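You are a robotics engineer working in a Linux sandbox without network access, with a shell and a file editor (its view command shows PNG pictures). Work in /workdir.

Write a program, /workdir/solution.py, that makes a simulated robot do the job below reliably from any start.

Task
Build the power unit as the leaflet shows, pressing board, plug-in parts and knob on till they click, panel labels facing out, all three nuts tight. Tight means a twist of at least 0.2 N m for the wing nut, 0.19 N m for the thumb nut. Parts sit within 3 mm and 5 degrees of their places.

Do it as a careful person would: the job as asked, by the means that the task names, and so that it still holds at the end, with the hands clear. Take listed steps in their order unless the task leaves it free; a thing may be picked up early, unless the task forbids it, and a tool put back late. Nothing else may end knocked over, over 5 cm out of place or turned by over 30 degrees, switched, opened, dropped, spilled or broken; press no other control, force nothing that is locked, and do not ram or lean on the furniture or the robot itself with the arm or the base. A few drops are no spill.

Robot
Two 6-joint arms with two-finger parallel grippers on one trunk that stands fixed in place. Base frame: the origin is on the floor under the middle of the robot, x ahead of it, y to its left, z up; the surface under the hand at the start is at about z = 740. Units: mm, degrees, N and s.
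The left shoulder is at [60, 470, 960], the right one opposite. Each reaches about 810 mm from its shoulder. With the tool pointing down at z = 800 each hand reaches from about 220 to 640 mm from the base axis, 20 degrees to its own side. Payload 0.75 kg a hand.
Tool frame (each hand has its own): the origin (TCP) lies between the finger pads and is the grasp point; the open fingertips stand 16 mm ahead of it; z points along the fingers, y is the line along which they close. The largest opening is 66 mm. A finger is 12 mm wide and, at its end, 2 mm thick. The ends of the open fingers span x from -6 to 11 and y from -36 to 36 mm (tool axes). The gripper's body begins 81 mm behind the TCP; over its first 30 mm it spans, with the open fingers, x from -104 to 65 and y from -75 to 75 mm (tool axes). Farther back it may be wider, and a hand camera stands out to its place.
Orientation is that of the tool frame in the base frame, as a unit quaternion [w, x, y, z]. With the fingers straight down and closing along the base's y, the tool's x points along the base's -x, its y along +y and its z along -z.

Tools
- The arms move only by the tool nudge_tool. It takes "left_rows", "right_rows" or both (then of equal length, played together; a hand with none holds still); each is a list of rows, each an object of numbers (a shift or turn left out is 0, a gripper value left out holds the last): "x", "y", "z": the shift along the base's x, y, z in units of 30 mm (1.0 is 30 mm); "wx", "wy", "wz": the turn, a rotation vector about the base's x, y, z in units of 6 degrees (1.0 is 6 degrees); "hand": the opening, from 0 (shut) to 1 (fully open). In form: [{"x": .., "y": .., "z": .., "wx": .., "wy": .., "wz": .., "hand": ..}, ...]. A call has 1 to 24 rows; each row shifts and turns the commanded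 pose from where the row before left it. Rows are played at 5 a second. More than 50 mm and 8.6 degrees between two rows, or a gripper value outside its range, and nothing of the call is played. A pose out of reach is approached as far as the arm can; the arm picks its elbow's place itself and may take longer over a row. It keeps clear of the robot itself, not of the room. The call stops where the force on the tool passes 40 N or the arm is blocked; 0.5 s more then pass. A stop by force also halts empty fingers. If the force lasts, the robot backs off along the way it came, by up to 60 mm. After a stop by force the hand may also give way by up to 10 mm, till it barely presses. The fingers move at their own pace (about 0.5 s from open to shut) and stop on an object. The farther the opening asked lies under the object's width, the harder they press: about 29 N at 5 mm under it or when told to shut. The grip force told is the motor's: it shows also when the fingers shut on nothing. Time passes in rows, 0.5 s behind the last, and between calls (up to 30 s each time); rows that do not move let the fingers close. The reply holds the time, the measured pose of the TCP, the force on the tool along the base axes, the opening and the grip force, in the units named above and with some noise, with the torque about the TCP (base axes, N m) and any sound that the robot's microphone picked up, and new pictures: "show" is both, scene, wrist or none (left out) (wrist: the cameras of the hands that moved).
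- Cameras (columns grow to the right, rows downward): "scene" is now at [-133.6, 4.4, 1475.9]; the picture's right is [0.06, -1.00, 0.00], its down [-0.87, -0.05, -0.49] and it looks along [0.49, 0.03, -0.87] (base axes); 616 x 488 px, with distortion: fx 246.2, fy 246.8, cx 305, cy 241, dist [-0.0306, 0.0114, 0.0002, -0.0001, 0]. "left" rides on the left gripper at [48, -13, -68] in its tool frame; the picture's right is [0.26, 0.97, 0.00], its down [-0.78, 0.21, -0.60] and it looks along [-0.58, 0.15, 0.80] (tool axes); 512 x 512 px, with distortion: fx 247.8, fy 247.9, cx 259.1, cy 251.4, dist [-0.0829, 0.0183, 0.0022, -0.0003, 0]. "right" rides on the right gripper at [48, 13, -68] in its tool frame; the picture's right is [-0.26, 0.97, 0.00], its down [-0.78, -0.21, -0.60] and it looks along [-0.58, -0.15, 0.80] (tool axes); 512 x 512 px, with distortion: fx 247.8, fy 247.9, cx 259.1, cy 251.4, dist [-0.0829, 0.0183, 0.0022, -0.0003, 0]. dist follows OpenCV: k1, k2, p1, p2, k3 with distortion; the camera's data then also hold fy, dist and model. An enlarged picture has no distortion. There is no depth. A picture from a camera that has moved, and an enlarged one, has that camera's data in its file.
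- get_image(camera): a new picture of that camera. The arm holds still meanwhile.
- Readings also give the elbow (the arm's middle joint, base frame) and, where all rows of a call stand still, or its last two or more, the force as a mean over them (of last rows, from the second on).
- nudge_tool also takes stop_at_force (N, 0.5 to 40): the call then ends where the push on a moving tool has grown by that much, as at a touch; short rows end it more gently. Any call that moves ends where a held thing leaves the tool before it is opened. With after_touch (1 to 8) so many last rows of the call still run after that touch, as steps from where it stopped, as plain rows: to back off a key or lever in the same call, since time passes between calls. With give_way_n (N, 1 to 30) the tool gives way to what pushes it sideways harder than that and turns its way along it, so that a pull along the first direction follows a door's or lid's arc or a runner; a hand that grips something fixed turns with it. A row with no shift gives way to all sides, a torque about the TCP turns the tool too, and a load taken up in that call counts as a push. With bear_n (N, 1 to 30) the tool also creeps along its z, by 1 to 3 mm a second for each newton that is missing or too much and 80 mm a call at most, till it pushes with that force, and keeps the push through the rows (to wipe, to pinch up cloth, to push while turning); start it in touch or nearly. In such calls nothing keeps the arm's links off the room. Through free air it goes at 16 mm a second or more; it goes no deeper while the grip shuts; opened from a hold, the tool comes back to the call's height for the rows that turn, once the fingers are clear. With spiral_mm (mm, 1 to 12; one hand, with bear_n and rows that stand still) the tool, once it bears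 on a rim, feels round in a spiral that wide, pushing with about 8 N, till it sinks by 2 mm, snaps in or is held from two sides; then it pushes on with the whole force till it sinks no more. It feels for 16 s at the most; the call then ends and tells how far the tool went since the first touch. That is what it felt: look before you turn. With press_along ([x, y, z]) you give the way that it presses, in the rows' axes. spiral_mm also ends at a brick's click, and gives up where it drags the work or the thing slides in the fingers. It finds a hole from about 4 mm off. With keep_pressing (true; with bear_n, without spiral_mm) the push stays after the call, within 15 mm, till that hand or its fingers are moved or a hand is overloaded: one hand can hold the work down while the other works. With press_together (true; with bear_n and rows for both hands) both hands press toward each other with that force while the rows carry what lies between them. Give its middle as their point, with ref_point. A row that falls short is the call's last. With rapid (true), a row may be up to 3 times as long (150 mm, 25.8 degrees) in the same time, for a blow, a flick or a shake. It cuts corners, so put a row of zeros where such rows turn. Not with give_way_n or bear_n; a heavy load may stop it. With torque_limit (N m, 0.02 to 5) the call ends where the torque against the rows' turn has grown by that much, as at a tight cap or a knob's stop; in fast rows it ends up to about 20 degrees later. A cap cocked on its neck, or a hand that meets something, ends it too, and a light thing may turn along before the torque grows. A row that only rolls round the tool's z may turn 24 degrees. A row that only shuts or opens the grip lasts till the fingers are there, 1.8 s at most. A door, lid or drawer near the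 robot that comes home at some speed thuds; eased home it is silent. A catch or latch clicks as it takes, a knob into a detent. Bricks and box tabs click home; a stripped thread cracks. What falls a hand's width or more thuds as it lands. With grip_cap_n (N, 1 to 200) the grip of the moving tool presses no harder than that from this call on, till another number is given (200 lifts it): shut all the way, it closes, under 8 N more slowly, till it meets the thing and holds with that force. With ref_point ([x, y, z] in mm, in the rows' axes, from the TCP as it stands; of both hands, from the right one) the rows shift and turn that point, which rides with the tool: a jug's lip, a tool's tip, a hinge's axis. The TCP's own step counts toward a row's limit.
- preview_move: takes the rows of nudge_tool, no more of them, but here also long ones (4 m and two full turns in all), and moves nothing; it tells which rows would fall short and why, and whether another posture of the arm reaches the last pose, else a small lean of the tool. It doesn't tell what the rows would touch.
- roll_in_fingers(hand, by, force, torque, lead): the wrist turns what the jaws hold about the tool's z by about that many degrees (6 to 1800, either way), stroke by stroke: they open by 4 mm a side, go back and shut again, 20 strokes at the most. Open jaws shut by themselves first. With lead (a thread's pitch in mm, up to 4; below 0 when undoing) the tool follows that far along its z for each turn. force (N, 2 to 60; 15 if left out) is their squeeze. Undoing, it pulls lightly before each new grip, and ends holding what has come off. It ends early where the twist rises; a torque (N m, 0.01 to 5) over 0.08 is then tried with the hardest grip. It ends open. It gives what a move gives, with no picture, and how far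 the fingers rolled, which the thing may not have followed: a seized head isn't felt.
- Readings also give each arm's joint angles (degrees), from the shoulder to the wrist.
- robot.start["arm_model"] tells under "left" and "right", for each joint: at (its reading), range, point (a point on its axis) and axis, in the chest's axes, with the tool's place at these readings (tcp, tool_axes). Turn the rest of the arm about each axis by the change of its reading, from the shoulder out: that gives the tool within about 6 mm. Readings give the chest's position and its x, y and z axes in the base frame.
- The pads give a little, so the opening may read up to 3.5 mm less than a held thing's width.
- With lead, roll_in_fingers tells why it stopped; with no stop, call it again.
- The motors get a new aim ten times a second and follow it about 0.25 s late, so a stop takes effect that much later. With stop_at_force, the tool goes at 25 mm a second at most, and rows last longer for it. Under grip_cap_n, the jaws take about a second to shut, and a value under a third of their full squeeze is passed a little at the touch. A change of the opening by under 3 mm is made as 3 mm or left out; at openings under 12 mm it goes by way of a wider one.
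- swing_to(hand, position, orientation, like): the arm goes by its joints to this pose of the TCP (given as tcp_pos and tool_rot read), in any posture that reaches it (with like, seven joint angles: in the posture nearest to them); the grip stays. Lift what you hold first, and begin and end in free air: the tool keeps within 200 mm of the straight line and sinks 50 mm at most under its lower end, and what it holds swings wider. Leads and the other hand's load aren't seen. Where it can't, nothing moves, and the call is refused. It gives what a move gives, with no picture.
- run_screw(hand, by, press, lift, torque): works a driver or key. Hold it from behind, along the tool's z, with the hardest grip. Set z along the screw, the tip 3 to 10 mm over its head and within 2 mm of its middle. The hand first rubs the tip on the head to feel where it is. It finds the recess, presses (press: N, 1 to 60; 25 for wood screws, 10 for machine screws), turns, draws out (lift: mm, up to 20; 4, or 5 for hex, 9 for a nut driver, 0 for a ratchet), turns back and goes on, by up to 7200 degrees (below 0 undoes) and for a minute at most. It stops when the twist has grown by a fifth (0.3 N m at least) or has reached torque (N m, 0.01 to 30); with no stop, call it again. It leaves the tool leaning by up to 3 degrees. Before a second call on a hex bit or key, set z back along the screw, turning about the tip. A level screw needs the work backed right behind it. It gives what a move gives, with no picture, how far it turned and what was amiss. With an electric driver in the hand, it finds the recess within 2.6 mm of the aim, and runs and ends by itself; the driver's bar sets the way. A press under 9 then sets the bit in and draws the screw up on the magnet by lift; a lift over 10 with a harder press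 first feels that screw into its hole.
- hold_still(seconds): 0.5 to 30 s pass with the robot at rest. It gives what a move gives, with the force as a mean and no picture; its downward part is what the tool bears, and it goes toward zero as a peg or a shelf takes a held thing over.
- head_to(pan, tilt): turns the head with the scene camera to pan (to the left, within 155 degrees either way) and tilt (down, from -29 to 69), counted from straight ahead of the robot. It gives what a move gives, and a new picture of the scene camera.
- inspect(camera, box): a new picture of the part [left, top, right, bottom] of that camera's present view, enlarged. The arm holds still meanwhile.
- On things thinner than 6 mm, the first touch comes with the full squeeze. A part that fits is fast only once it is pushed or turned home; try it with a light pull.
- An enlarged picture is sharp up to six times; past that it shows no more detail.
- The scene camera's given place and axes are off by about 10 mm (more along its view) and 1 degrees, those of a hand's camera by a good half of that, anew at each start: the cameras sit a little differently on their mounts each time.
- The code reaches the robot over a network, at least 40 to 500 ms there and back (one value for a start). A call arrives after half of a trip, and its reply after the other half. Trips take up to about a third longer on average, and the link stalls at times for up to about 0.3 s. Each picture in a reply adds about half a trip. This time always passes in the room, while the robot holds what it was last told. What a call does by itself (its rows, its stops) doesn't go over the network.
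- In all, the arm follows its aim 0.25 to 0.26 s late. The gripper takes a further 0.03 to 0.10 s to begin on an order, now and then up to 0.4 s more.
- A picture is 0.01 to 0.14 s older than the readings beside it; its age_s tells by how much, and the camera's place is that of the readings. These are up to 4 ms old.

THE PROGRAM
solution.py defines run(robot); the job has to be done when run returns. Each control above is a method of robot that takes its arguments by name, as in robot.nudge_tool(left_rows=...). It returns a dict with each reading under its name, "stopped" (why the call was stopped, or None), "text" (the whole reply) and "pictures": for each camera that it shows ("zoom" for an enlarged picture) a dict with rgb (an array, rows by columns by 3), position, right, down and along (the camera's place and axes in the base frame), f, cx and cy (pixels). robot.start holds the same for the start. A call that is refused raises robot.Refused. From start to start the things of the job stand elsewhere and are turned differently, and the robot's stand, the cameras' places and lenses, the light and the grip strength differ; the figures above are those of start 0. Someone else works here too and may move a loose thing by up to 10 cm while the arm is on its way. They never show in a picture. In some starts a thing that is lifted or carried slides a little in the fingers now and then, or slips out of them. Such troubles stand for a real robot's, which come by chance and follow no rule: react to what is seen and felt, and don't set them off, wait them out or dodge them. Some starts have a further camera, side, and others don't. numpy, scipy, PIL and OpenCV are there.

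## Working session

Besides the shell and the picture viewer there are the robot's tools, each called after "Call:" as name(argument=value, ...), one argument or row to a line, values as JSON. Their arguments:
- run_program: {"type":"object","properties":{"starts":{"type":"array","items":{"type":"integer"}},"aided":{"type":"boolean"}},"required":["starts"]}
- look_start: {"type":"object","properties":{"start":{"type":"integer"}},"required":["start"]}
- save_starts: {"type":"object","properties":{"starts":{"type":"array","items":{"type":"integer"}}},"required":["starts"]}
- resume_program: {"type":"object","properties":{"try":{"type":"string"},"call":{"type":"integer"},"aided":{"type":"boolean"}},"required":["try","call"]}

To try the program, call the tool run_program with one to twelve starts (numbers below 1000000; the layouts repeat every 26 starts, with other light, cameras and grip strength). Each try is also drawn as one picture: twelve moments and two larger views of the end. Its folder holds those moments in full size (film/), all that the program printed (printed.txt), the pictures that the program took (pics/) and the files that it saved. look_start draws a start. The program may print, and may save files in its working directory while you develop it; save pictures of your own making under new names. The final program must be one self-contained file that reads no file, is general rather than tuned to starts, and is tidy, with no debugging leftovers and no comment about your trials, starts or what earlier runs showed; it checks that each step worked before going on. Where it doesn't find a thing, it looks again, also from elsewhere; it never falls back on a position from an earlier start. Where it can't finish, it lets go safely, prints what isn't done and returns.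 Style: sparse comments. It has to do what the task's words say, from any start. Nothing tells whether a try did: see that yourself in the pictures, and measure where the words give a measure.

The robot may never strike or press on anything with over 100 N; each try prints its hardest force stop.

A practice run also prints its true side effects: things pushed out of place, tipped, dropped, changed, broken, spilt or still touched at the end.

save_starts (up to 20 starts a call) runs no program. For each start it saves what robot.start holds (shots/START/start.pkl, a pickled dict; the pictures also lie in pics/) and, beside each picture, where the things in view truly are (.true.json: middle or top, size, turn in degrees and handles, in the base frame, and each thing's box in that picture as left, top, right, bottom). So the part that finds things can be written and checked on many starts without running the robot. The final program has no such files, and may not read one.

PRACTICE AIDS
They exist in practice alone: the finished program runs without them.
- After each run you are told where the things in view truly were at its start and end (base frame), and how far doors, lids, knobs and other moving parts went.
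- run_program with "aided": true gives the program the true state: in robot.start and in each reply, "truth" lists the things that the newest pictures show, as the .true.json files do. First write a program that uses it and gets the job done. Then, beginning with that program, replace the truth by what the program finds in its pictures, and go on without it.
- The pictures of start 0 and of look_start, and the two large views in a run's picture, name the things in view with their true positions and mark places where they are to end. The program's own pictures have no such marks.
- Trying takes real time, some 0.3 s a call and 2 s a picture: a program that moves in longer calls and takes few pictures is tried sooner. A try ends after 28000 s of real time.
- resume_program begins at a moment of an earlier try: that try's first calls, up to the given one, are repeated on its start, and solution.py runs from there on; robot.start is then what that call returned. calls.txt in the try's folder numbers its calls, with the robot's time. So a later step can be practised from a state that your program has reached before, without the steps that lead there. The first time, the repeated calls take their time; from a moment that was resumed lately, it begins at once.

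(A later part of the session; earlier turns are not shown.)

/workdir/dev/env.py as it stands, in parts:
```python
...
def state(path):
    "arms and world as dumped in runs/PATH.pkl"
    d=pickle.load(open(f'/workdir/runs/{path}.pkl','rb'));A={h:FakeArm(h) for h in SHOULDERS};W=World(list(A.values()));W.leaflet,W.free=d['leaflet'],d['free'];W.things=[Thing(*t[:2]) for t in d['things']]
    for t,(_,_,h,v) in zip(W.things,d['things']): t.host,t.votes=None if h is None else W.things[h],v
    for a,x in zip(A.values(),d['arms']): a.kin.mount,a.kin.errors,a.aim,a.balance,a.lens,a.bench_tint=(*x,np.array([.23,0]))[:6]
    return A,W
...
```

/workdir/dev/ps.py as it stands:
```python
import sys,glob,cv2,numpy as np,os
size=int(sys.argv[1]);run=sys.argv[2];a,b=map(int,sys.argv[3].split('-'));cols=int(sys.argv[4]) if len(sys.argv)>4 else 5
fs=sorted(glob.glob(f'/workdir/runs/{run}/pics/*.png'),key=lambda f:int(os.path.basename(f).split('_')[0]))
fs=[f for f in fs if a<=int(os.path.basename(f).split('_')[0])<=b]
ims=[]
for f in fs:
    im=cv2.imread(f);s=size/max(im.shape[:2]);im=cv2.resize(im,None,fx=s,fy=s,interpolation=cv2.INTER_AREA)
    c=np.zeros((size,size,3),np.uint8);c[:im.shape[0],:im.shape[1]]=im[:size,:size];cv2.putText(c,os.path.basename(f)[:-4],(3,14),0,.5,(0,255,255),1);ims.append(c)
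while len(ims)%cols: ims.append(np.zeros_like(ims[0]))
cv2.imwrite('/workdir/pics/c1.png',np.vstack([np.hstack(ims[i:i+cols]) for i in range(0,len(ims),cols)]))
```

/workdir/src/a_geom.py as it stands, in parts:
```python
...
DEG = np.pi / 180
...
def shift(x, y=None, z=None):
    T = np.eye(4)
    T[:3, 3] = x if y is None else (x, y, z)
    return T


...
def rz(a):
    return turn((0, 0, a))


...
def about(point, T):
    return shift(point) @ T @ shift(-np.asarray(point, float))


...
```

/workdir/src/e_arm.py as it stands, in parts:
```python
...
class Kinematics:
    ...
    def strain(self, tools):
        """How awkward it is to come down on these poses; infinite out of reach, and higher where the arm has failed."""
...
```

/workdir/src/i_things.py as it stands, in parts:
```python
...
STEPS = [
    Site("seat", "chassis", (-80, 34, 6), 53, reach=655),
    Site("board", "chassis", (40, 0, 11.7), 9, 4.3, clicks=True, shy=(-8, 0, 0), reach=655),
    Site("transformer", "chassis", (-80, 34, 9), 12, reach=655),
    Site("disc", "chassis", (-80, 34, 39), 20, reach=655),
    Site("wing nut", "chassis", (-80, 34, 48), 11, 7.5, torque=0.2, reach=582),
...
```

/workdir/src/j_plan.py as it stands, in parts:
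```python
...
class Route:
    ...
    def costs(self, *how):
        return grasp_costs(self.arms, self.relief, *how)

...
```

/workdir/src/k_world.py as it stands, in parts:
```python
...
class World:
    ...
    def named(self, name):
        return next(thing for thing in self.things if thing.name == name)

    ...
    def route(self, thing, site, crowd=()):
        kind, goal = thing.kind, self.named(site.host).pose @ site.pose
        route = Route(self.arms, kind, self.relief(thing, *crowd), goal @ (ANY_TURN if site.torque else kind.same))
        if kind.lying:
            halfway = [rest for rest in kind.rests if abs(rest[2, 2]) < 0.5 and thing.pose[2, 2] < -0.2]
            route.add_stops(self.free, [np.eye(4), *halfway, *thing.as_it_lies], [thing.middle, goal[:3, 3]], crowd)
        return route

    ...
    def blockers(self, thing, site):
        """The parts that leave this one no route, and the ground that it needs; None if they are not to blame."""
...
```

```bash
cd /workdir && cat src/j_plan.py; sed -n 1,158p src/i_things.py; sed -n '/def route_upright/,$p' src/k_world.py
```

```text
# ---------------------------------------------------------------- planning

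ROBOT = Shape([block(0, 180, -700, 1000, 0, 100, "grey")])
LEAFLET_STAIRS = Shape([block(x, 220, -222, 222, 0, (x + 6) * np.tan(LEAFLET_LEAN), "white") for x in range(-4, 150, 6)])


def within_reach(cells, reach):
    return np.min([norm(cells - shoulder[:2], axis=-1) for shoulder in SHOULDERS.values()], 0) < reach


class Relief:
    """Heights over the bench in cells of 1 mm, widened by 10 mm and, for fine checks, by 2 mm."""

    CORNER = np.array([0, -750, BENCH])

    def __init__(self, bodies):
        self.maps = np.zeros((2, 1800, 1050), np.uint8)
        solids = [apply(T, np.vstack([s.bottom, s.top])) - self.CORNER for shape, T in bodies for s in shape.solids]
        for p in sorted(solids, key=lambda p: p[:, 2].max()):
            outline, height = cv2.convexHull(np.int32(p[:, :2] * 8)), int(np.clip(p[:, 2].max() + 0.8, 1, 255))
            for layer, margin in zip(self.maps, (10, 2)):
                cv2.fillConvexPoly(layer, outline, height, shift=3)
                cv2.polylines(layer, [outline], True, height, 2 * margin, shift=3)

    def height(self, points, fine=False):
        x, y = np.moveaxis(np.clip(points[..., :2] - self.CORNER[:2] + 0.5, 0, (1049, 1799)).astype(int), -1, 0)
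        height = self.maps[np.int8(fine), y, x]
        return np.where(height == 255, 1000.0, height)

    def lift(self, points, fine=False):
        """How far the points have to rise to be clear."""
        return (BENCH + self.height(points, fine) - points[..., 2]).max(-1)

    def pinch(self, tools, widths, fine=False):
        """The same for the hand; its body is given more room than its fingers."""
        points = hand_at(widths, fine)
        body = HAND_POINTS[fine][1][:, 1] == 0
        return self.lift(posed(tools, points) - np.where(body, 7, 1)[:, None] * UP, fine & ~body)


def grasp_costs(arms, relief, poses, grasps, widths, tight, askew=0.15):
    """The cost of holding a part at each pose, with each arm, by each grasp."""
    table = np.full((len(poses), len(arms), len(grasps)), np.inf, np.float32)
    up = poses[:, 2, :3] @ grasps[:, :3, :3]
    pairs = np.argwhere((abs(up[..., 1]) < askew) & (up[..., 2] < -np.cos(61 * DEG + askew / 2)))
    for k in range(0, len(pairs), 1500):
        g, p = pairs[k:k + 1500].T
        tools = poses[p] @ grasps[g]
        cost = np.array([arm.kin.strain(tools) for arm in arms]).T
        near = np.isfinite(cost).any(1)
        g, p, tools, cost = g[near], p[near], tools[near], cost[near]
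        extra = np.where(relief.pinch(tools, widths[g] + 6) > 0, np.inf, 0)
        if tight:
            i = np.flatnonzero(extra)
            for room, price in ((5, 0.3), (10, 0.1)):
                extra[i[relief.pinch(tools[i], widths[g[i]] + room, True) < 0]] = price
        tilt = np.arccos(np.clip(-tools[:, 2, 2], -1, 1))
        extra += 0.3 * tilt + 1.2 * tilt ** 2 + 15 * np.maximum(tilt - 53 * DEG, 0)
        table[p, :, g] = cost + (extra + 5 * tools[:, 2, 1] ** 2)[:, None]
    return table


def cells_of(points):
    x, y = np.moveaxis(np.rint((points[..., :2] - Finder.CELLS[0, 0]) / 4).astype(int), -1, 0)
    return np.clip(x, 0, Finder.CELLS.shape[0] - 1), np.clip(y, 0, Finder.CELLS.shape[1] - 1)


def room_in(free):
    """Each cell's distance from the nearest one that is not free."""
    return 4 * cv2.distanceTransform(np.uint8(free), cv2.DIST_L2, 5)


def meets(footprints, things):
    """Whether each of the things is in the way of each set of points."""
    return np.array([norm((footprints - thing.middle)[..., :2], axis=-1).min(-1) < thing.shape.radius + 12
                     for thing in things]).reshape(len(things), *footprints.shape[:-2])


def dragged(pose, stud, way, length):
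    """The unit's poses as it is pulled along by a stud, about every 10 mm."""
    poses, steps, gyration = [pose], int(abs(length) / 10.01) + 1, 110
    for _ in range(steps):
        lever = np.cross(UP, poses[-1][:3, :3] @ stud) / gyration
        slip = way - lever * (lever @ way) / (1 + lever @ lever)
        poses.append(moved(poses[-1], length / steps * np.r_[slip, 0, 0, lever @ slip / gyration]))
    return np.array(poses)


Pick = namedtuple("Pick", "cost arm approach grasp width")
Pull = namedtuple("Pull", "cost arm tool move blockers poses")


class Route:
    """The cheapest ways for a part to its goal, with stops on the bench to change hand or grip."""

    def __init__(self, arms, kind, relief, goals):
        self.arms, self.kind, self.relief, self.goals = arms, kind, relief, goals
        self.stops, self.worth = np.zeros((0, len(kind.same), 4, 4)), np.zeros(0)
        self.ahead = self.goal_costs(goals, kind.grasps, kind.widths, 0.15).min(0, initial=np.inf) + 3 * kind.prices

    def costs(self, *how):
        return grasp_costs(self.arms, self.relief, *how)

    def goal_costs(self, goals, grasps, widths, askew):
        return 3 * self.costs(goals, grasps, widths, True, askew) + 8 * (-grasps[:, 2, 2] < np.cos(self.kind.last * DEG))

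    def add_stops(self, free, rests, near, crowd=()):
        """Lets the part be set down in the free cells, rather near these points and away from the crowd.
        With no goal, it stays there."""
        kind, cells = self.kind, Finder.CELLS
        room = room_in(free & (self.relief.height(cells, True) == 0))
        turned = np.array([rz(2 * np.pi * k / YAWS) @ rest for rest in rests
                           for k in range(YAWS // len(kind.same) if abs(rest[2, 2]) > 0.9 else YAWS)])
        detour = sum(norm(cells - point[:2], axis=2) ** 2 for point in near) ** 0.5
        merit = np.minimum(room, kind.shape.radius + 35) - 0.06 * detour
        between = np.clip(700 - np.max([norm(cells - at[:2], axis=2) for at in SHOULDERS.values()], 0), 0, 110)
        merit[(room < np.sort(kind.shape.high - kind.shape.low)[1] / 2 + 7) | ~within_reach(cells, 620)] = -np.inf
        stops, prices = [], []
        for bonus in cycle((between, 0)):
            if merit.max() == -np.inf or len(stops) >= 30 * len(turned):
                break
            spot = np.unravel_index((merit + bonus).argmax(), merit.shape)
            merit[norm(cells - cells[spot], axis=2) < (20 if kind.shape.radius > 70 else 45)] = -np.inf
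            poses = shift(*cells[spot], BENCH) @ turned
            gaps, crowding = room[cells_of(posed(poses, kind.hull))].min(1), meets(posed(poses, kind.hull), crowd).sum(0)
            stops += list(poses[gaps > 7])
            prices += list(0.8 + 4 / gaps[gaps > 7] + 1.5 * crowding[gaps > 7] + detour[spot] / 3000)
        self.stops = np.reshape(stops, (-1, 1, 4, 4)) @ kind.same
        table = self.costs(self.stops.reshape(-1, 4, 4), kind.grasps, kind.widths, False)
        table = table.reshape(*self.stops.shape[:2], *table.shape[1:]).min(1) + kind.prices
        onward = self.ahead if len(self.goals) else 0
        for _ in range(5):
            self.worth = prices + (table + onward).min((1, 2))
            np.minimum(self.ahead, (table + self.worth[:, None, None]).min(0, initial=np.inf), out=self.ahead)

    def pick(self, pose):
        """The best way to begin from this pose. If need be, the fingers meet the part higher up, or askew and turn it."""
        kind, best = self.kind, Pick(np.inf, None, None, None, 0)
        for lift, a in product((0, 3), np.array([0, 12, -12, 24, -24, 33, -33]) * DEG):
            if best.cost > self.ahead.min() + 2 + 4 * abs(a) + lift:
                turned = raised(about(apply(pose, kind.shape.middle), rz(a)) @ pose, lift)
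                across = kind.widths / np.cos(a) + 16 * np.tan(abs(a))
                total = (self.costs(turned @ kind.same, kind.grasps, across, True, kind.askew) + self.ahead
                         + np.where(across < 62, 4 * abs(a) + lift, np.inf))
                s, arm, g = np.unravel_index(total.argmin(), total.shape)
                grasp = kind.same[s] @ kind.grasps[g]
                if total.min() < best.cost:
                    best = Pick(total.min(), self.arms[arm], inv(pose) @ turned @ grasp, grasp, kind.widths[g])
        return best

    def put(self, arm, grasp, width):
        """The cost of the best pose for the part held so, that pose, and whether it is the goal."""
        a, stops, worth = self.arms.index(arm), self.stops.reshape(-1, 4, 4), np.repeat(self.worth, len(self.kind.same))
        held, total = (grasp[None], np.array([width])), np.inf
        for grace in (0, 2, 5):
            at_goals = self.goal_costs(raised(self.goals, min(grace, 2)), *held, 0.3)[:, a, 0]
            at_stops = self.costs(raised(stops, grace), *held, False, 0.4)[:, a, 0] + worth
            total = np.minimum(total, 0.4 * grace + np.r_[at_goals, at_stops, np.inf])
        best = total.argmin()
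        return total[best], np.concatenate([self.goals, stops, [np.eye(4)]])[best], best < len(self.goals)


# ---------------------------------------------------------------- how parts are gripped, and where they go

PAD = np.array([3.7, 0.0, 14.0])
YAWS = 24
ANY_TURN = np.array([rz(2 * np.pi * k / YAWS) for k in range(YAWS)])
DECISIVE = 20.0
LARGE = ["lid", "board"]
PANEL_HEIGHT = 61.5
HAND_BODY = [((-24, 0, 24), 82, [-75]), ((-30, 30), 82, [-97]), ((40, 58), 22, [-68]), ([65], 25, (-81, -100)),
             ((-110, -87, -63, -40), 25, [-88]), ([-113], 25, (-104, -120, -136)),
             ((-30, 30), 30, (-118, -140, -163, -186, -210))]


def hand_points(fine):
    """Points on the shut hand's underside in tool axes, and how far each moves per mm of opening."""
    points = []
    for side, d in product((-1, 1), (0, 3, 6, 10, 14, 19, 25, 32, 40, 49, 59, 70) if fine else (0, 18, 40, 65)):
        gap = 5.5 if fine else 20
        xs = np.linspace(-1.3 - 0.364 * d, 8.7 + 0.218 * d + 8 * (d > 55), 2 + int((10 + 0.6 * d) / gap))
        ys = np.linspace(1.65 + 0.377 * d, 0.1 * d, 1 + int(0.28 * d / gap + 0.5))
        points += [(x, side * y, TIP - d, side / 2) for x in xs for y in ys]
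    for xs, half, zs in HAND_BODY:
        points += product(xs, np.linspace(-half, half, 1 + round(half / 11)), zs, [0])
    points = np.array(points)
    return points[:, :3], points[:, 3:] * (0, 1, 0)


HAND_POINTS = {fine: hand_points(fine) for fine in (False, True)}


def hand_at(width, fine=False):
    points, motion = HAND_POINTS[fine]
    return points + np.asarray(width)[..., None, None] * motion


class Kind:
    """A sort of part. A pinch is the closing axis (or its angle from y), the width there, the point between the pads
    and, if it is a poor one, a price.
    `same` and `alike` count the turns about z that leave the part as it is, or nearly so; `flips` those about x.
    The hand may lean by `most` degrees (by `last` when it puts the part in), and open by `room` more than the width.
    A part that `rolls` does so in the grip."""

    askew = 0.45

    def __init__(self, name, pinches, same=1, alike=1, flips=1, lying="z", fallen="", most=180, last=180, room=30, rolls=False):
        self.name, self.shape, self.last, self.room, self.rolls = name, SHAPES[name], last, room, rolls
        self.same, self.twins = ANY_TURN[::YAWS // same], ANY_TURN[::YAWS // alike]
        self.flips = np.array([about(self.shape.middle, rx(2 * np.pi * k / flips)) for k in range(flips)])
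        self.prior = spread(6, 1.5, 0.7, 12) if lying else spread(1.5, 0.3, 0.12, 2)
        self.lying, self.rests = rests(self.shape, lying), rests(self.shape, lying + fallen)
        grasps = []
        for (axis, width, point, *price), flip, lean in product(pinches, (0, 180)[:1 + same % 2], range(-180, 180, 10)):
            frame = rx(90 * DEG) if axis == "z" else rz({"x": 90, "y": 0}.get(axis, axis) * DEG)
            G = shift(point) @ frame @ rz(flip * DEG) @ ry(lean * DEG) @ DOWN @ shift(-PAD)
            if (axis == "z" or abs(lean) <= most) and self.shape.distance(apply(G, hand_at(width + 3, True))).min() > 0.3:
                grasps.append((G, width, sum(price)))
        self.grasps, self.widths, self.prices = (np.array([g[k] for g in grasps]) for k in range(3))
        low, high = self.shape.low, self.shape.high
        xs, ys = (np.linspace(low[k], high[k], 2 + int((high[k] - low[k]) / 18)) for k in (0, 1))
        self.hull = np.array(list(product(xs, ys, (low[2], high[2])[:1 + (name not in LARGE)])))
        self.top = np.r_[pinches[0][2][:2] if pinches else (0, 0), high[2]]
        if same == YAWS:
            self.hull[:, :2] *= np.minimum(1, high[0] / (norm(self.hull[:, :2], axis=1, keepdims=True) + 1e-9))

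    def settled(self, pose):
        """Of the poses that are as good as this one, the nearest to a known way of lying."""
        same = [about(self.shape.middle, rx(a * DEG)) for a in range(360)] if self.name == "fuse" else self.same
        return max(pose @ same, key=lambda T: max(rest[2, :3] @ T[2, :3] for rest in self.rests))

    def lookalikes(self, pose, overturned=False):
        """Other ways in which the part could lie on this spot."""
        middle, floor = apply(pose, self.shape.middle), apply(pose, self.shape.corners)[:, 2].min()
        for rest in (rest for rest in self.rests if overturned or rest[2, 2] * pose[2, 2] > -0.8):
            axis = np.argmin(abs(rest[2, :3]))
            first = heading(pose[:, np.argmin(abs(pose[2, :3]))]) - heading(rest[:, axis])
            for T in ANY_TURN[:YAWS // len(self.same) if abs(rest[2, 2]) > 0.9 else YAWS:2]:
                yield shift(*middle[:2], floor) @ T @ rz(first) @ rest


class FallenPanel(Kind):
    """A panel that lies or leans, and has to be taken by its long edges."""

    askew = 0.8

    def __init__(self, name):
        super().__init__(name, [("z", PANEL_HEIGHT, (x, y, PANEL_HEIGHT / 2), abs(x) / 100)
                                for x, y in product(range(-112, 113, 14), (-2.2, 2.2))], lying="yY")
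        square = abs(self.grasps[:, 1, 2]) > 0.8
        self.grasps, self.widths, self.prices = self.grasps[square], self.widths[square], self.prices[square]
        self.twins, self.prior = np.array([about(self.shape.middle, ry(a)) for a in (0, np.pi)]), spread(5, 2, 2, 4)


KINDS = {kind.name: kind for kind in (
    Kind("chassis", []),
    Kind("stud", [("y", 6, (0, 0, 6.5))], same=YAWS, most=40),
    Kind("rack", []),
    Kind("fuse holder", []),
    Kind("lid", [("y", 13, (0, 0, 21))], most=40),
    Kind("board", [("x", 22, (-4.7, 2, 16)), ("y", 22, (-4.7, 2, 14))], most=50, room=12),
    Kind("front panel", [("y", 2, (0, 0, 42))], alike=2, lying="", most=30),
    Kind("rear panel", [("y", 2, (0, 0, 42))], alike=2, lying="", most=30),
    Kind("fuse", [("y", 14, (0, 0, 7)), ("y", 14, (11, 0, 7), 0.6), ("y", 14, (-11, 0, 7), 0.6)], same=2, most=40, last=14),
    Kind("transformer", [("y", 54, (0, 0, 18))], same=YAWS, fallen="x"),
    Kind("seat", [("y", 20, (0, 0, 9.5)), ("y", 54, (0, 0, 1.5), 3)], same=YAWS, fallen="xZ", most=130),
    Kind("relay", [("x", 20, (0, 0, 20)), ("y", 28, (0, 0, 20)), ("z", 32, (0, 0, 16))], alike=2,
         lying="zxy", fallen="Z"),
    Kind("capacitor", [("x", 23.5, (0, 0, 29)), ("y", 23.5, (0, 0, 29)), ("z", 43, (0, 0, 21.5)),
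                       ("x", 26, (0, 0, 4.5), 2), ("y", 26, (0, 0, 4.5), 2)], alike=4, lying="zx", fallen="Z", rolls=True),
    Kind("terminal block", [("x", 40, (0, 0, 17.5)), ("y", 14, (0, 0, 17.5)), ("z", 24, (0, 0, 12))],
         alike=2, lying="zy", fallen="xZ"),
    Kind("knob", [("y", 24, (0, 0, 9))], same=YAWS, flips=2, fallen="xZ"),
    Kind("choke", [(101.25, 25, (0, 0, 14)), (11.25, 25, (0, 0, 14)),
                   ("x", 25, (0, 0, 17), 1), ("x", 32, (0, 0, 3.5), 1), ("y", 28, (0, 0, 3.5), 1), ("z", 21, (0, 0, 10.5), 1)],
         alike=2, fallen="xyZ", rolls=True),
    Kind("thumb nut", [("y", 25.5, (0, 0, 8))], same=YAWS, fallen="xZ"),
    Kind("disc", [("y", 46, (0, 0, 6))], same=YAWS, most=50),
    Kind("fan", [("x", 15, (0, 0, 38)), ("y", 50, (0, 0, 38)), ("x", 15, (0, 0, 25), 1), ("y", 50, (0, 0, 25), 1),
                 ("z", 50, (0, 0, 25), 1)], alike=2, flips=4, fallen="x"),
    Kind("heat sink", [("x", 50, (0, 0, 21)), ("y", 30, (0, 0, 21))], same=2, fallen="xyZ"),
    Kind("wing nut", [("x", 34, (0, 0, 10)), (107, 33.5, (0, -1, 10), 3), ("x", 34, (0, 0, 6.5), 0.3)],
         same=2, fallen="ydZ", most=140))}


class Site:
    """A part's place on its host. The part meets the host `entry` mm above it, and has found its way in
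    when less than `snug` mm are left. It comes down from a little aside (`shy`) if a wall is near.
    Beyond `reach` from the shoulder, the unit is drawn nearer first."""

    def __init__(self, part, host, place, entry, snug=3.2, clicks=False, torque=0.0, shy=(0, 0, 0), reach=620):
        self.part, self.host, self.pose, self.entry, self.snug = part, host, shift(place), entry, snug
        self.clicks, self.torque, self.shy, self.reach = clicks, torque, shy, reach


NUT_GRIPS = {"wing nut": (14, shift(0, 0, 5) @ DOWN @ shift(-PAD)), "thumb nut": (25.5, shift(0, 0, 7.5) @ DOWN @ shift(-PAD))}
STEPS = [
    Site("seat", "chassis", (-80, 34, 6), 53, reach=655),
    Site("board", "chassis", (40, 0, 11.7), 9, 4.3, clicks=True, shy=(-8, 0, 0), reach=655),
    Site("transformer", "chassis", (-80, 34, 9), 12, reach=655),
    Site("disc", "chassis", (-80, 34, 39), 20, reach=655),
    Site("wing nut", "chassis", (-80, 34, 48), 11, 7.5, torque=0.2, reach=582),
    Site("choke", "board", (-48, -38, 2), 6, clicks=True),
    Site("capacitor", "board", (-50, 2, 2), 6, clicks=True),
    Site("capacitor", "board", (-50, 40, 2), 6, clicks=True),
    Site("heat sink", "board", (34, 40, 2), 6, clicks=True),
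    Site("relay", "board", (-6, -42, 2), 6, clicks=True),
    Site("fuse", "board", (43, -8, 7), 11, 5.7, clicks=True, reach=580),
    Site("fuse", "board", (43, -40, 7), 11, 5.7, clicks=True, reach=580),
    Site("terminal block", "chassis", (70, -98, 6), 6, clicks=True),
    Site("fan", "chassis", (-80, -40, 6), 16),
    Site("front panel", "chassis", (0, -75, 6), 62, 8, reach=560),
    Site("rear panel", "chassis", (0, 75, 6), 62, 8, reach=560),
    Site("lid", "chassis", (0, 0, 68), 15),
    Site("knob", "lid", (70, -48, 4), 12.5, clicks=True),
    Site("thumb nut", "chassis", (-126, 0, 70), 13, 9.5, torque=0.19, reach=578),
    Site("thumb nut", "chassis", (126, 0, 70), 13, 9.5, torque=0.19, reach=578)]

    def route_upright(self, thing):
        """The route that leaves an overturned part as nearly upright as a hand can; it tips the rest of the way."""
        for tilt in np.array([0, 26, 36, 60, 75, 90]) * DEG:
            aside = self.route_aside(thing, ways=[raised(grounded(thing.shape, rx(tilt)), 3)])
            route = Route(self.arms, thing.kind, aside.relief, aside.stops.reshape(-1, 4, 4))
            route.add_stops(self.free, thing.as_it_lies or [np.eye(4)], [thing.middle])
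            if route.pick(thing.pose).arm:
                return route
        raise Trouble(f"the {thing.name} cannot be turned upright")

    def has_room_for(self, load):
        return "panel" in load.thing.name or self.route_aside(load.thing).put(load.arm, inv(load.pose), load.width)[0] < np.inf

    def meeting(self, load, grasp):
        """The pose in mid air at which the other hand can best take the load by this grasp."""
        giver, taker, hold = load.arm, self.other_arm(load.arm), inv(load.pose)
        axes, across = np.array([hold[:3, 2], grasp[:3, 2]]), unit((taker.shoulder - giver.shoulder)[:3, 3])
        vee = turn(Rotation.align_vectors([across - UP, -across - UP], axes)[0].as_rotvec()) @ shift(-load.thing.shape.middle)
        poses = np.array([shift(x, 0, z) @ rz(yaw * DEG) @ ry(lean * DEG) @ vee for x, z, yaw, lean in
                          product((330, 370, 410), (940, 980, 1020), range(-30, 31, 15), (0, -15, -30))])
        cost = sum(arm.kin.strain(poses @ G @ shift(0, 0, back))
                   for arm, G in ((giver, hold), (taker, grasp)) for back in (0, -70))
        if not np.isfinite(cost.min()):
            raise Trouble(f"the {load.thing.name} cannot be handed over")
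        return poses[cost.argmin()]

    def blockers(self, thing, site):
        """The parts that leave this one no route, and the ground that it needs; None if they are not to blame."""
        crowd, poses = self.loose(thing), [thing.pose]
        route = self.route(thing, site, crowd)
        while len(poses) < 5:
            pick = route.pick(poses[-1])
            if pick.arm is None:
                return None
            _, pose, there = route.put(pick.arm, pick.grasp, pick.width)
            if there:
                break
            poses.append(pose)
        ground = posed(np.array(poses), thing.kind.hull)
        blockers = list(compress(crowd, meets(ground[1:], crowd).any(1)))
        return blockers or sorted(crowd, key=lambda other: norm(other.middle - thing.middle))[:1], ground

    def route_cost(self, thing, site, pose):
        """What the part's route would cost with the unit at that pose."""
        chassis = self.named("chassis")
        now, chassis.pose = chassis.pose, pose
        cost, chassis.pose = self.route(thing, site, self.loose(thing)).pick(thing.pose).cost, now
        return cost

    def overreach(self, poses, sites):
        """By how far the sites are out of easy reach, with the unit at each of the poses."""
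        excess = []
        for site in sites:
            place = next((step.pose for step in STEPS if step.part == site.host), np.eye(4)) @ site.pose
            part = self.named(site.part)
            shoulders = sorted(SHOULDERS.values(), key=lambda at: norm(at - part.middle))[:1 + (part.shape.radius < 110)]
            excess.append(np.min([norm((poses @ place)[..., :2, 3] - at[:2], axis=-1) for at in shoulders], 0) - site.reach)
        return np.array(excess)

    def pulls(self, sites, any_way):
        """The pulls on a stud that there is room for, those first that bring the sites best within reach."""
        chassis, crowd, options = self.named("chassis"), self.loose(), []
        fixed = self.relief(chassis, *crowd, *[thing for thing in self.things if thing.host])
        room = room_in(self.free & (fixed.height(Finder.CELLS, True) == 0))
        weights = np.array([10] + [1.5 if site.torque else 0.4 for site in sites[1:]])
        for stud, way in product(STUDS, ANY_TURN[:, :3, 0]):
            poses = dragged(level(chassis.pose), stud[:3, 3], way, 180)
            ground, steps = posed(poses, UNIT_OUTLINE), np.arange(len(poses))
            gaps, met = room[cells_of(ground)].min(1), np.maximum.accumulate(meets(ground, crowd), axis=1)
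            met &= np.array([[gaps_to[1:].min() < gaps_to[0] + 1] for gaps_to in
                             (norm((ground - thing.middle)[..., :2], axis=-1).min(1) for thing in crowd)], bool).reshape(-1, 1)
            want = weights @ np.maximum(self.overreach(poses, sites) + 25, 0)
            cost = want + 50 * met.sum(0) + 3 * steps
            useful = (np.minimum.accumulate(gaps) >= min(14, gaps[0] - 1)) & (steps % 4 == 3 if any_way else want < want[0] - 50)
            options += [(cost[k], stud, 10 * k * way, met[:, k], poses[:k + 1]) for k in steps[useful]]
        kind, relief = KINDS["stud"], self.relief()
        grasps = (kind.same[:, None] @ kind.grasps).reshape(-1, 4, 4)
        holds = grasp_costs(self.arms, relief, chassis.pose @ STUDS, grasps, np.full(len(grasps), 16), True)
        for cost, stud, move, met, poses in sorted(options, key=lambda option: option[0]):
            tools = chassis.pose @ stud @ grasps
            strain = holds[int(stud is STUDS[1])] + [arm.kin.strain(shift(move) @ tools) for arm in self.arms]
            a, g = np.unravel_index(strain.argmin(), strain.shape)
            if strain.min() < 2.5:
                yield Pull(cost, self.arms[a], tools[g], move, list(compress(crowd, met)), poses)

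    def freeing_pull(self, thing, sites):
        """The pull that best gives a route to a part that has none."""
        options = [(pull.cost + 80 * self.route_cost(thing, sites[0], pull.poses[-1]), pull)
                   for pull in islice(self.pulls(sites, True), 90) if thing not in pull.blockers]
        cost, pull = min(options, key=lambda option: option[0], default=(np.inf, None))
        log("freeing", len(options), sum(np.isfinite(o[0]) for o in options), cost)  #D
        if not np.isfinite(cost):
            thing.lost = True
            raise Trouble(f"the {thing.name} or its place is out of reach")
        return pull
```

```bash
cd /workdir && cat src/e_arm.py | sed -n 1,112p; cat > /tmp/t430.py <<'E'
exec(open('/workdir/dev/env.py').read())
A,W=state('061_start430/state89');b=W.named('board');site=STEPS[1]
b.pose=shift(*(np.array([646,15,752])-b.middle))@b.pose;print(b.pose,W.leaflet)
r=W.route(b,site);k=b.kind
print('stops',len(r.stops),'ahead',np.isfinite(r.ahead).sum(1),r.ahead.min())
for a in (0,12,-12,24,-24,33,-33):
    T=about(b.middle,rz(a*DEG))@b.pose
    st=np.array([x.kin.strain(T@k.grasps) for x in W.arms])
    c=r.costs(T[None],k.grasps,k.widths/np.cos(a*DEG)+16*np.tan(abs(a*DEG)),True,k.askew)[0]
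    print(a,[(i,g,round(np.arccos(-k.grasps[g,2,2])/DEG),round(st[i,g],1),round(float(c[i,g]),1),round(float(r.ahead[i,g]),1)) for i,g in np.argwhere(np.isfinite(st)).tolist()])
print([(round(np.arccos(-g[2,2])/DEG)) for g in k.grasps])
print(W.blockers(b,site))
E
python3 /tmp/t430.py
```

```text
# ---------------------------------------------------------------- the arms' geometry

SHOULDERS = {"left": np.array([60.0, 470.0, 960.0]), "right": np.array([60.0, -470.0, 960.0])}
MOUNTS = {"left": shift(47.52, -12.33, -68.22) @ turn((-0.54383, -0.41802, 1.26411)),
          "right": shift(48.38, 12.69, -67.25) @ turn((-0.4474, -0.58219, 1.7591))}
AXES = (2, 1, 1, 2, 1, 2)
LINKS = np.array([(0, 0, 0), (59.55, 0, 300), (0, 0, 200), (0, 0, 100), (0, 0, 104.75), (0, 0, 95)])
UPPER_ARM, FOREARM, HAND = norm(LINKS[1]), 300.0, 199.75
CRANK = np.arctan2(LINKS[1, 0], LINKS[1, 2])
LOWEST = np.array([-165, -55, 30, -115, 12, -166]) * DEG
HIGHEST = np.array([165, 68.5, 145, 115, 118, 166]) * DEG
WEIGHTS = np.array([0, 7.8, 3.2, 4.1, 1.1, 8.3])
CENTRES = np.array([(0, 0, 0), (21, 0, 226), (0, 0, 106), (0, 7, 51), (-11, 0, 47), (-18, 0, 6)])


def chain(base, q):
    """The frames of the six joints and of the tool."""
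    frames, T = [], base
    for axis, angle, link in zip(AXES, q, LINKS):
        frames.append(T @ turn(np.eye(3)[axis] * angle))
        T = frames[-1] @ shift(link)
    return np.array(frames + [T])


def jacobian(frames, point):
    axes = frames[np.arange(6), :3, AXES]
    return np.c_[np.cross(axes, point - frames[:6, :3, 3]), axes].T


def gravity(frames):
    """Torque of the arm's weight on each joint, N mm."""
    return sum(-w * jacobian(frames, apply(frames[i], c))[2] * (np.arange(6) <= i)
               for i, (w, c) in enumerate(zip(WEIGHTS, CENTRES)) if w)


def joints_for(T):
    """Joint angles for tool poses given from the shoulder; out of reach, the elbow is nearly straight."""
    R = T[..., :3, :3]
    x, y, z = np.moveaxis(T[..., :3, 3] - HAND * R[..., 2], -1, 0)
    waist, r = np.arctan2(y, x), np.hypot(x, y)
    bend = np.arccos(np.clip((r * r + z * z - UPPER_ARM ** 2 - FOREARM ** 2) / (2 * UPPER_ARM * FOREARM), -1, 0.985))
    lean = np.arctan2(r, z) - np.arctan2(FOREARM * np.sin(bend), UPPER_ARM + FOREARM * np.cos(bend))
    cw, sw = np.cos(waist)[..., None], np.sin(waist)[..., None]
    cp, sp = np.cos(lean + bend)[..., None], np.sin(lean + bend)[..., None]
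    out, side = cw * R[..., 0, :] + sw * R[..., 1, :], cw * R[..., 1, :] - sw * R[..., 0, :]
    under, ahead = cp * out - sp * R[..., 2, :], sp * out + cp * R[..., 2, :]
    return np.stack([waist, lean - CRANK, bend + CRANK, np.arctan2(side[..., 2], under[..., 2]),
                     np.arccos(np.clip(ahead[..., 2], -1, 1)), np.arctan2(ahead[..., 1], -ahead[..., 0])], -1)


def slack(q):
    """The angle left to the nearest joint limit."""
    return np.minimum(q - LOWEST, HIGHEST - q).min(-1)


class Kinematics:
    """Where the tool and its camera truly are for given motor angles. The unknown errors are those of
    the shoulder's seat (6), the camera's mount (6), the joints' zeros (6), sag (6) and runout (12)."""

    SPREAD = np.r_[[2.5] * 3, [0.4 * DEG] * 3, [0.5] * 3, [0.3 * DEG] * 3, np.array([1, 1, 1, 3, 3, 3]) * DEG,
                   np.array([0.01, 0.08, 0.08, 0.2, 0.2, 0.5]) * DEG / 1000, [0.25 * DEG] * 12]

    def __init__(self, side):
        self.shoulder, self.mount, self.errors = shift(SHOULDERS[side]), MOUNTS[side], np.zeros(len(self.SPREAD))
        self.shunned = []

    @property
    def base(self):
        return moved(self.shoulder, self.errors[:6])

    @property
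    def eye(self):
        return moved(self.mount, self.errors[6:12])

    def causes(self, q):
        return np.array([np.ones(6), gravity(chain(self.shoulder, q)), np.sin(q), np.cos(q)])

    def bent(self, q):
        return (self.causes(q) * self.errors[12:].reshape(4, 6)).sum(0)

    def tool(self, q):
        return chain(self.base, q + self.bent(q))[-1]

    def rough_joints(self, T):
        return joints_for(inv(self.base) @ T) - self.errors[12:18]

    def joints(self, T):
        q = self.rough_joints(T)
        return q + self.errors[12:18] - self.bent(q)

    def strain(self, tools):
        """How awkward it is to come down on these poses; infinite out of reach, and higher where the arm has failed."""
        q, above = self.rough_joints(tools), self.rough_joints(raised(tools, 60))
        elbow, pitch = np.moveaxis(np.minimum(q, above)[..., (2, 4)], -1, 0) / DEG
        room = np.minimum(slack(q), slack(above)) / DEG
        cost = ((np.maximum(55 - elbow, 0) / 25) ** 3 + (np.maximum(35 - pitch, 0) / 30) ** 2
                + np.maximum(6 - room, 0) / 20 + np.maximum(elbow - 120, 0) / 50 + 0.01 * q[..., 5] ** 2)
        for T in self.shunned:
            cost += np.exp(-(((tools - T)[..., :3, :] / (0.4, 0.4, 0.4, 50)) ** 2).sum((-1, -2)))
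        return np.where(room > 0, cost, np.inf)

    def camera(self, q):
        """The camera's pose, and its motion per error."""
        frames = chain(self.base, q + self.bent(q))
        T = frames[-1] @ self.eye
        J, seat = jacobian(frames, T[:3, 3]), np.eye(6)
        seat[:3, 3:] = -skew(T[:3, 3] - frames[0, :3, 3])
        return T, np.hstack([seat, np.kron(np.eye(2), frames[-1, :3, :3]), *[J * c for c in self.causes(q)]])
[[ -0.15   0.99   0.   645.97]
 [ -0.99  -0.15  -0.    15.01]
 [ -0.    -0.     1.   740.  ]
 [  0.     0.     0.     1.  ]] [[  0.97  -0.24   0.   669.69]
 [  0.24   0.97   0.   391.87]
 [  0.     0.     1.   740.  ]
 [  0.     0.     0.     1.  ]]
stops 728 ahead [40 40] 0.013858702965080738
0 []
12 []
-12 []
24 []
-24 []
33 []
-33 []
[50, 40, 30, 20, 10, 0, 10, 20, 30, 40, 50, 50, 40, 30, 20, 10, 0, 10, 20, 30, 40, 50, 50, 40, 30, 20, 10, 0, 10, 20, 30, 40, 50, 50, 40, 30, 20, 10, 0, 10, 20, 30, 40, 50]
None
```

```bash
cd /workdir && python3 dev/ps.py 500 061_start430 100-112 3
```

```text
(no output)
```

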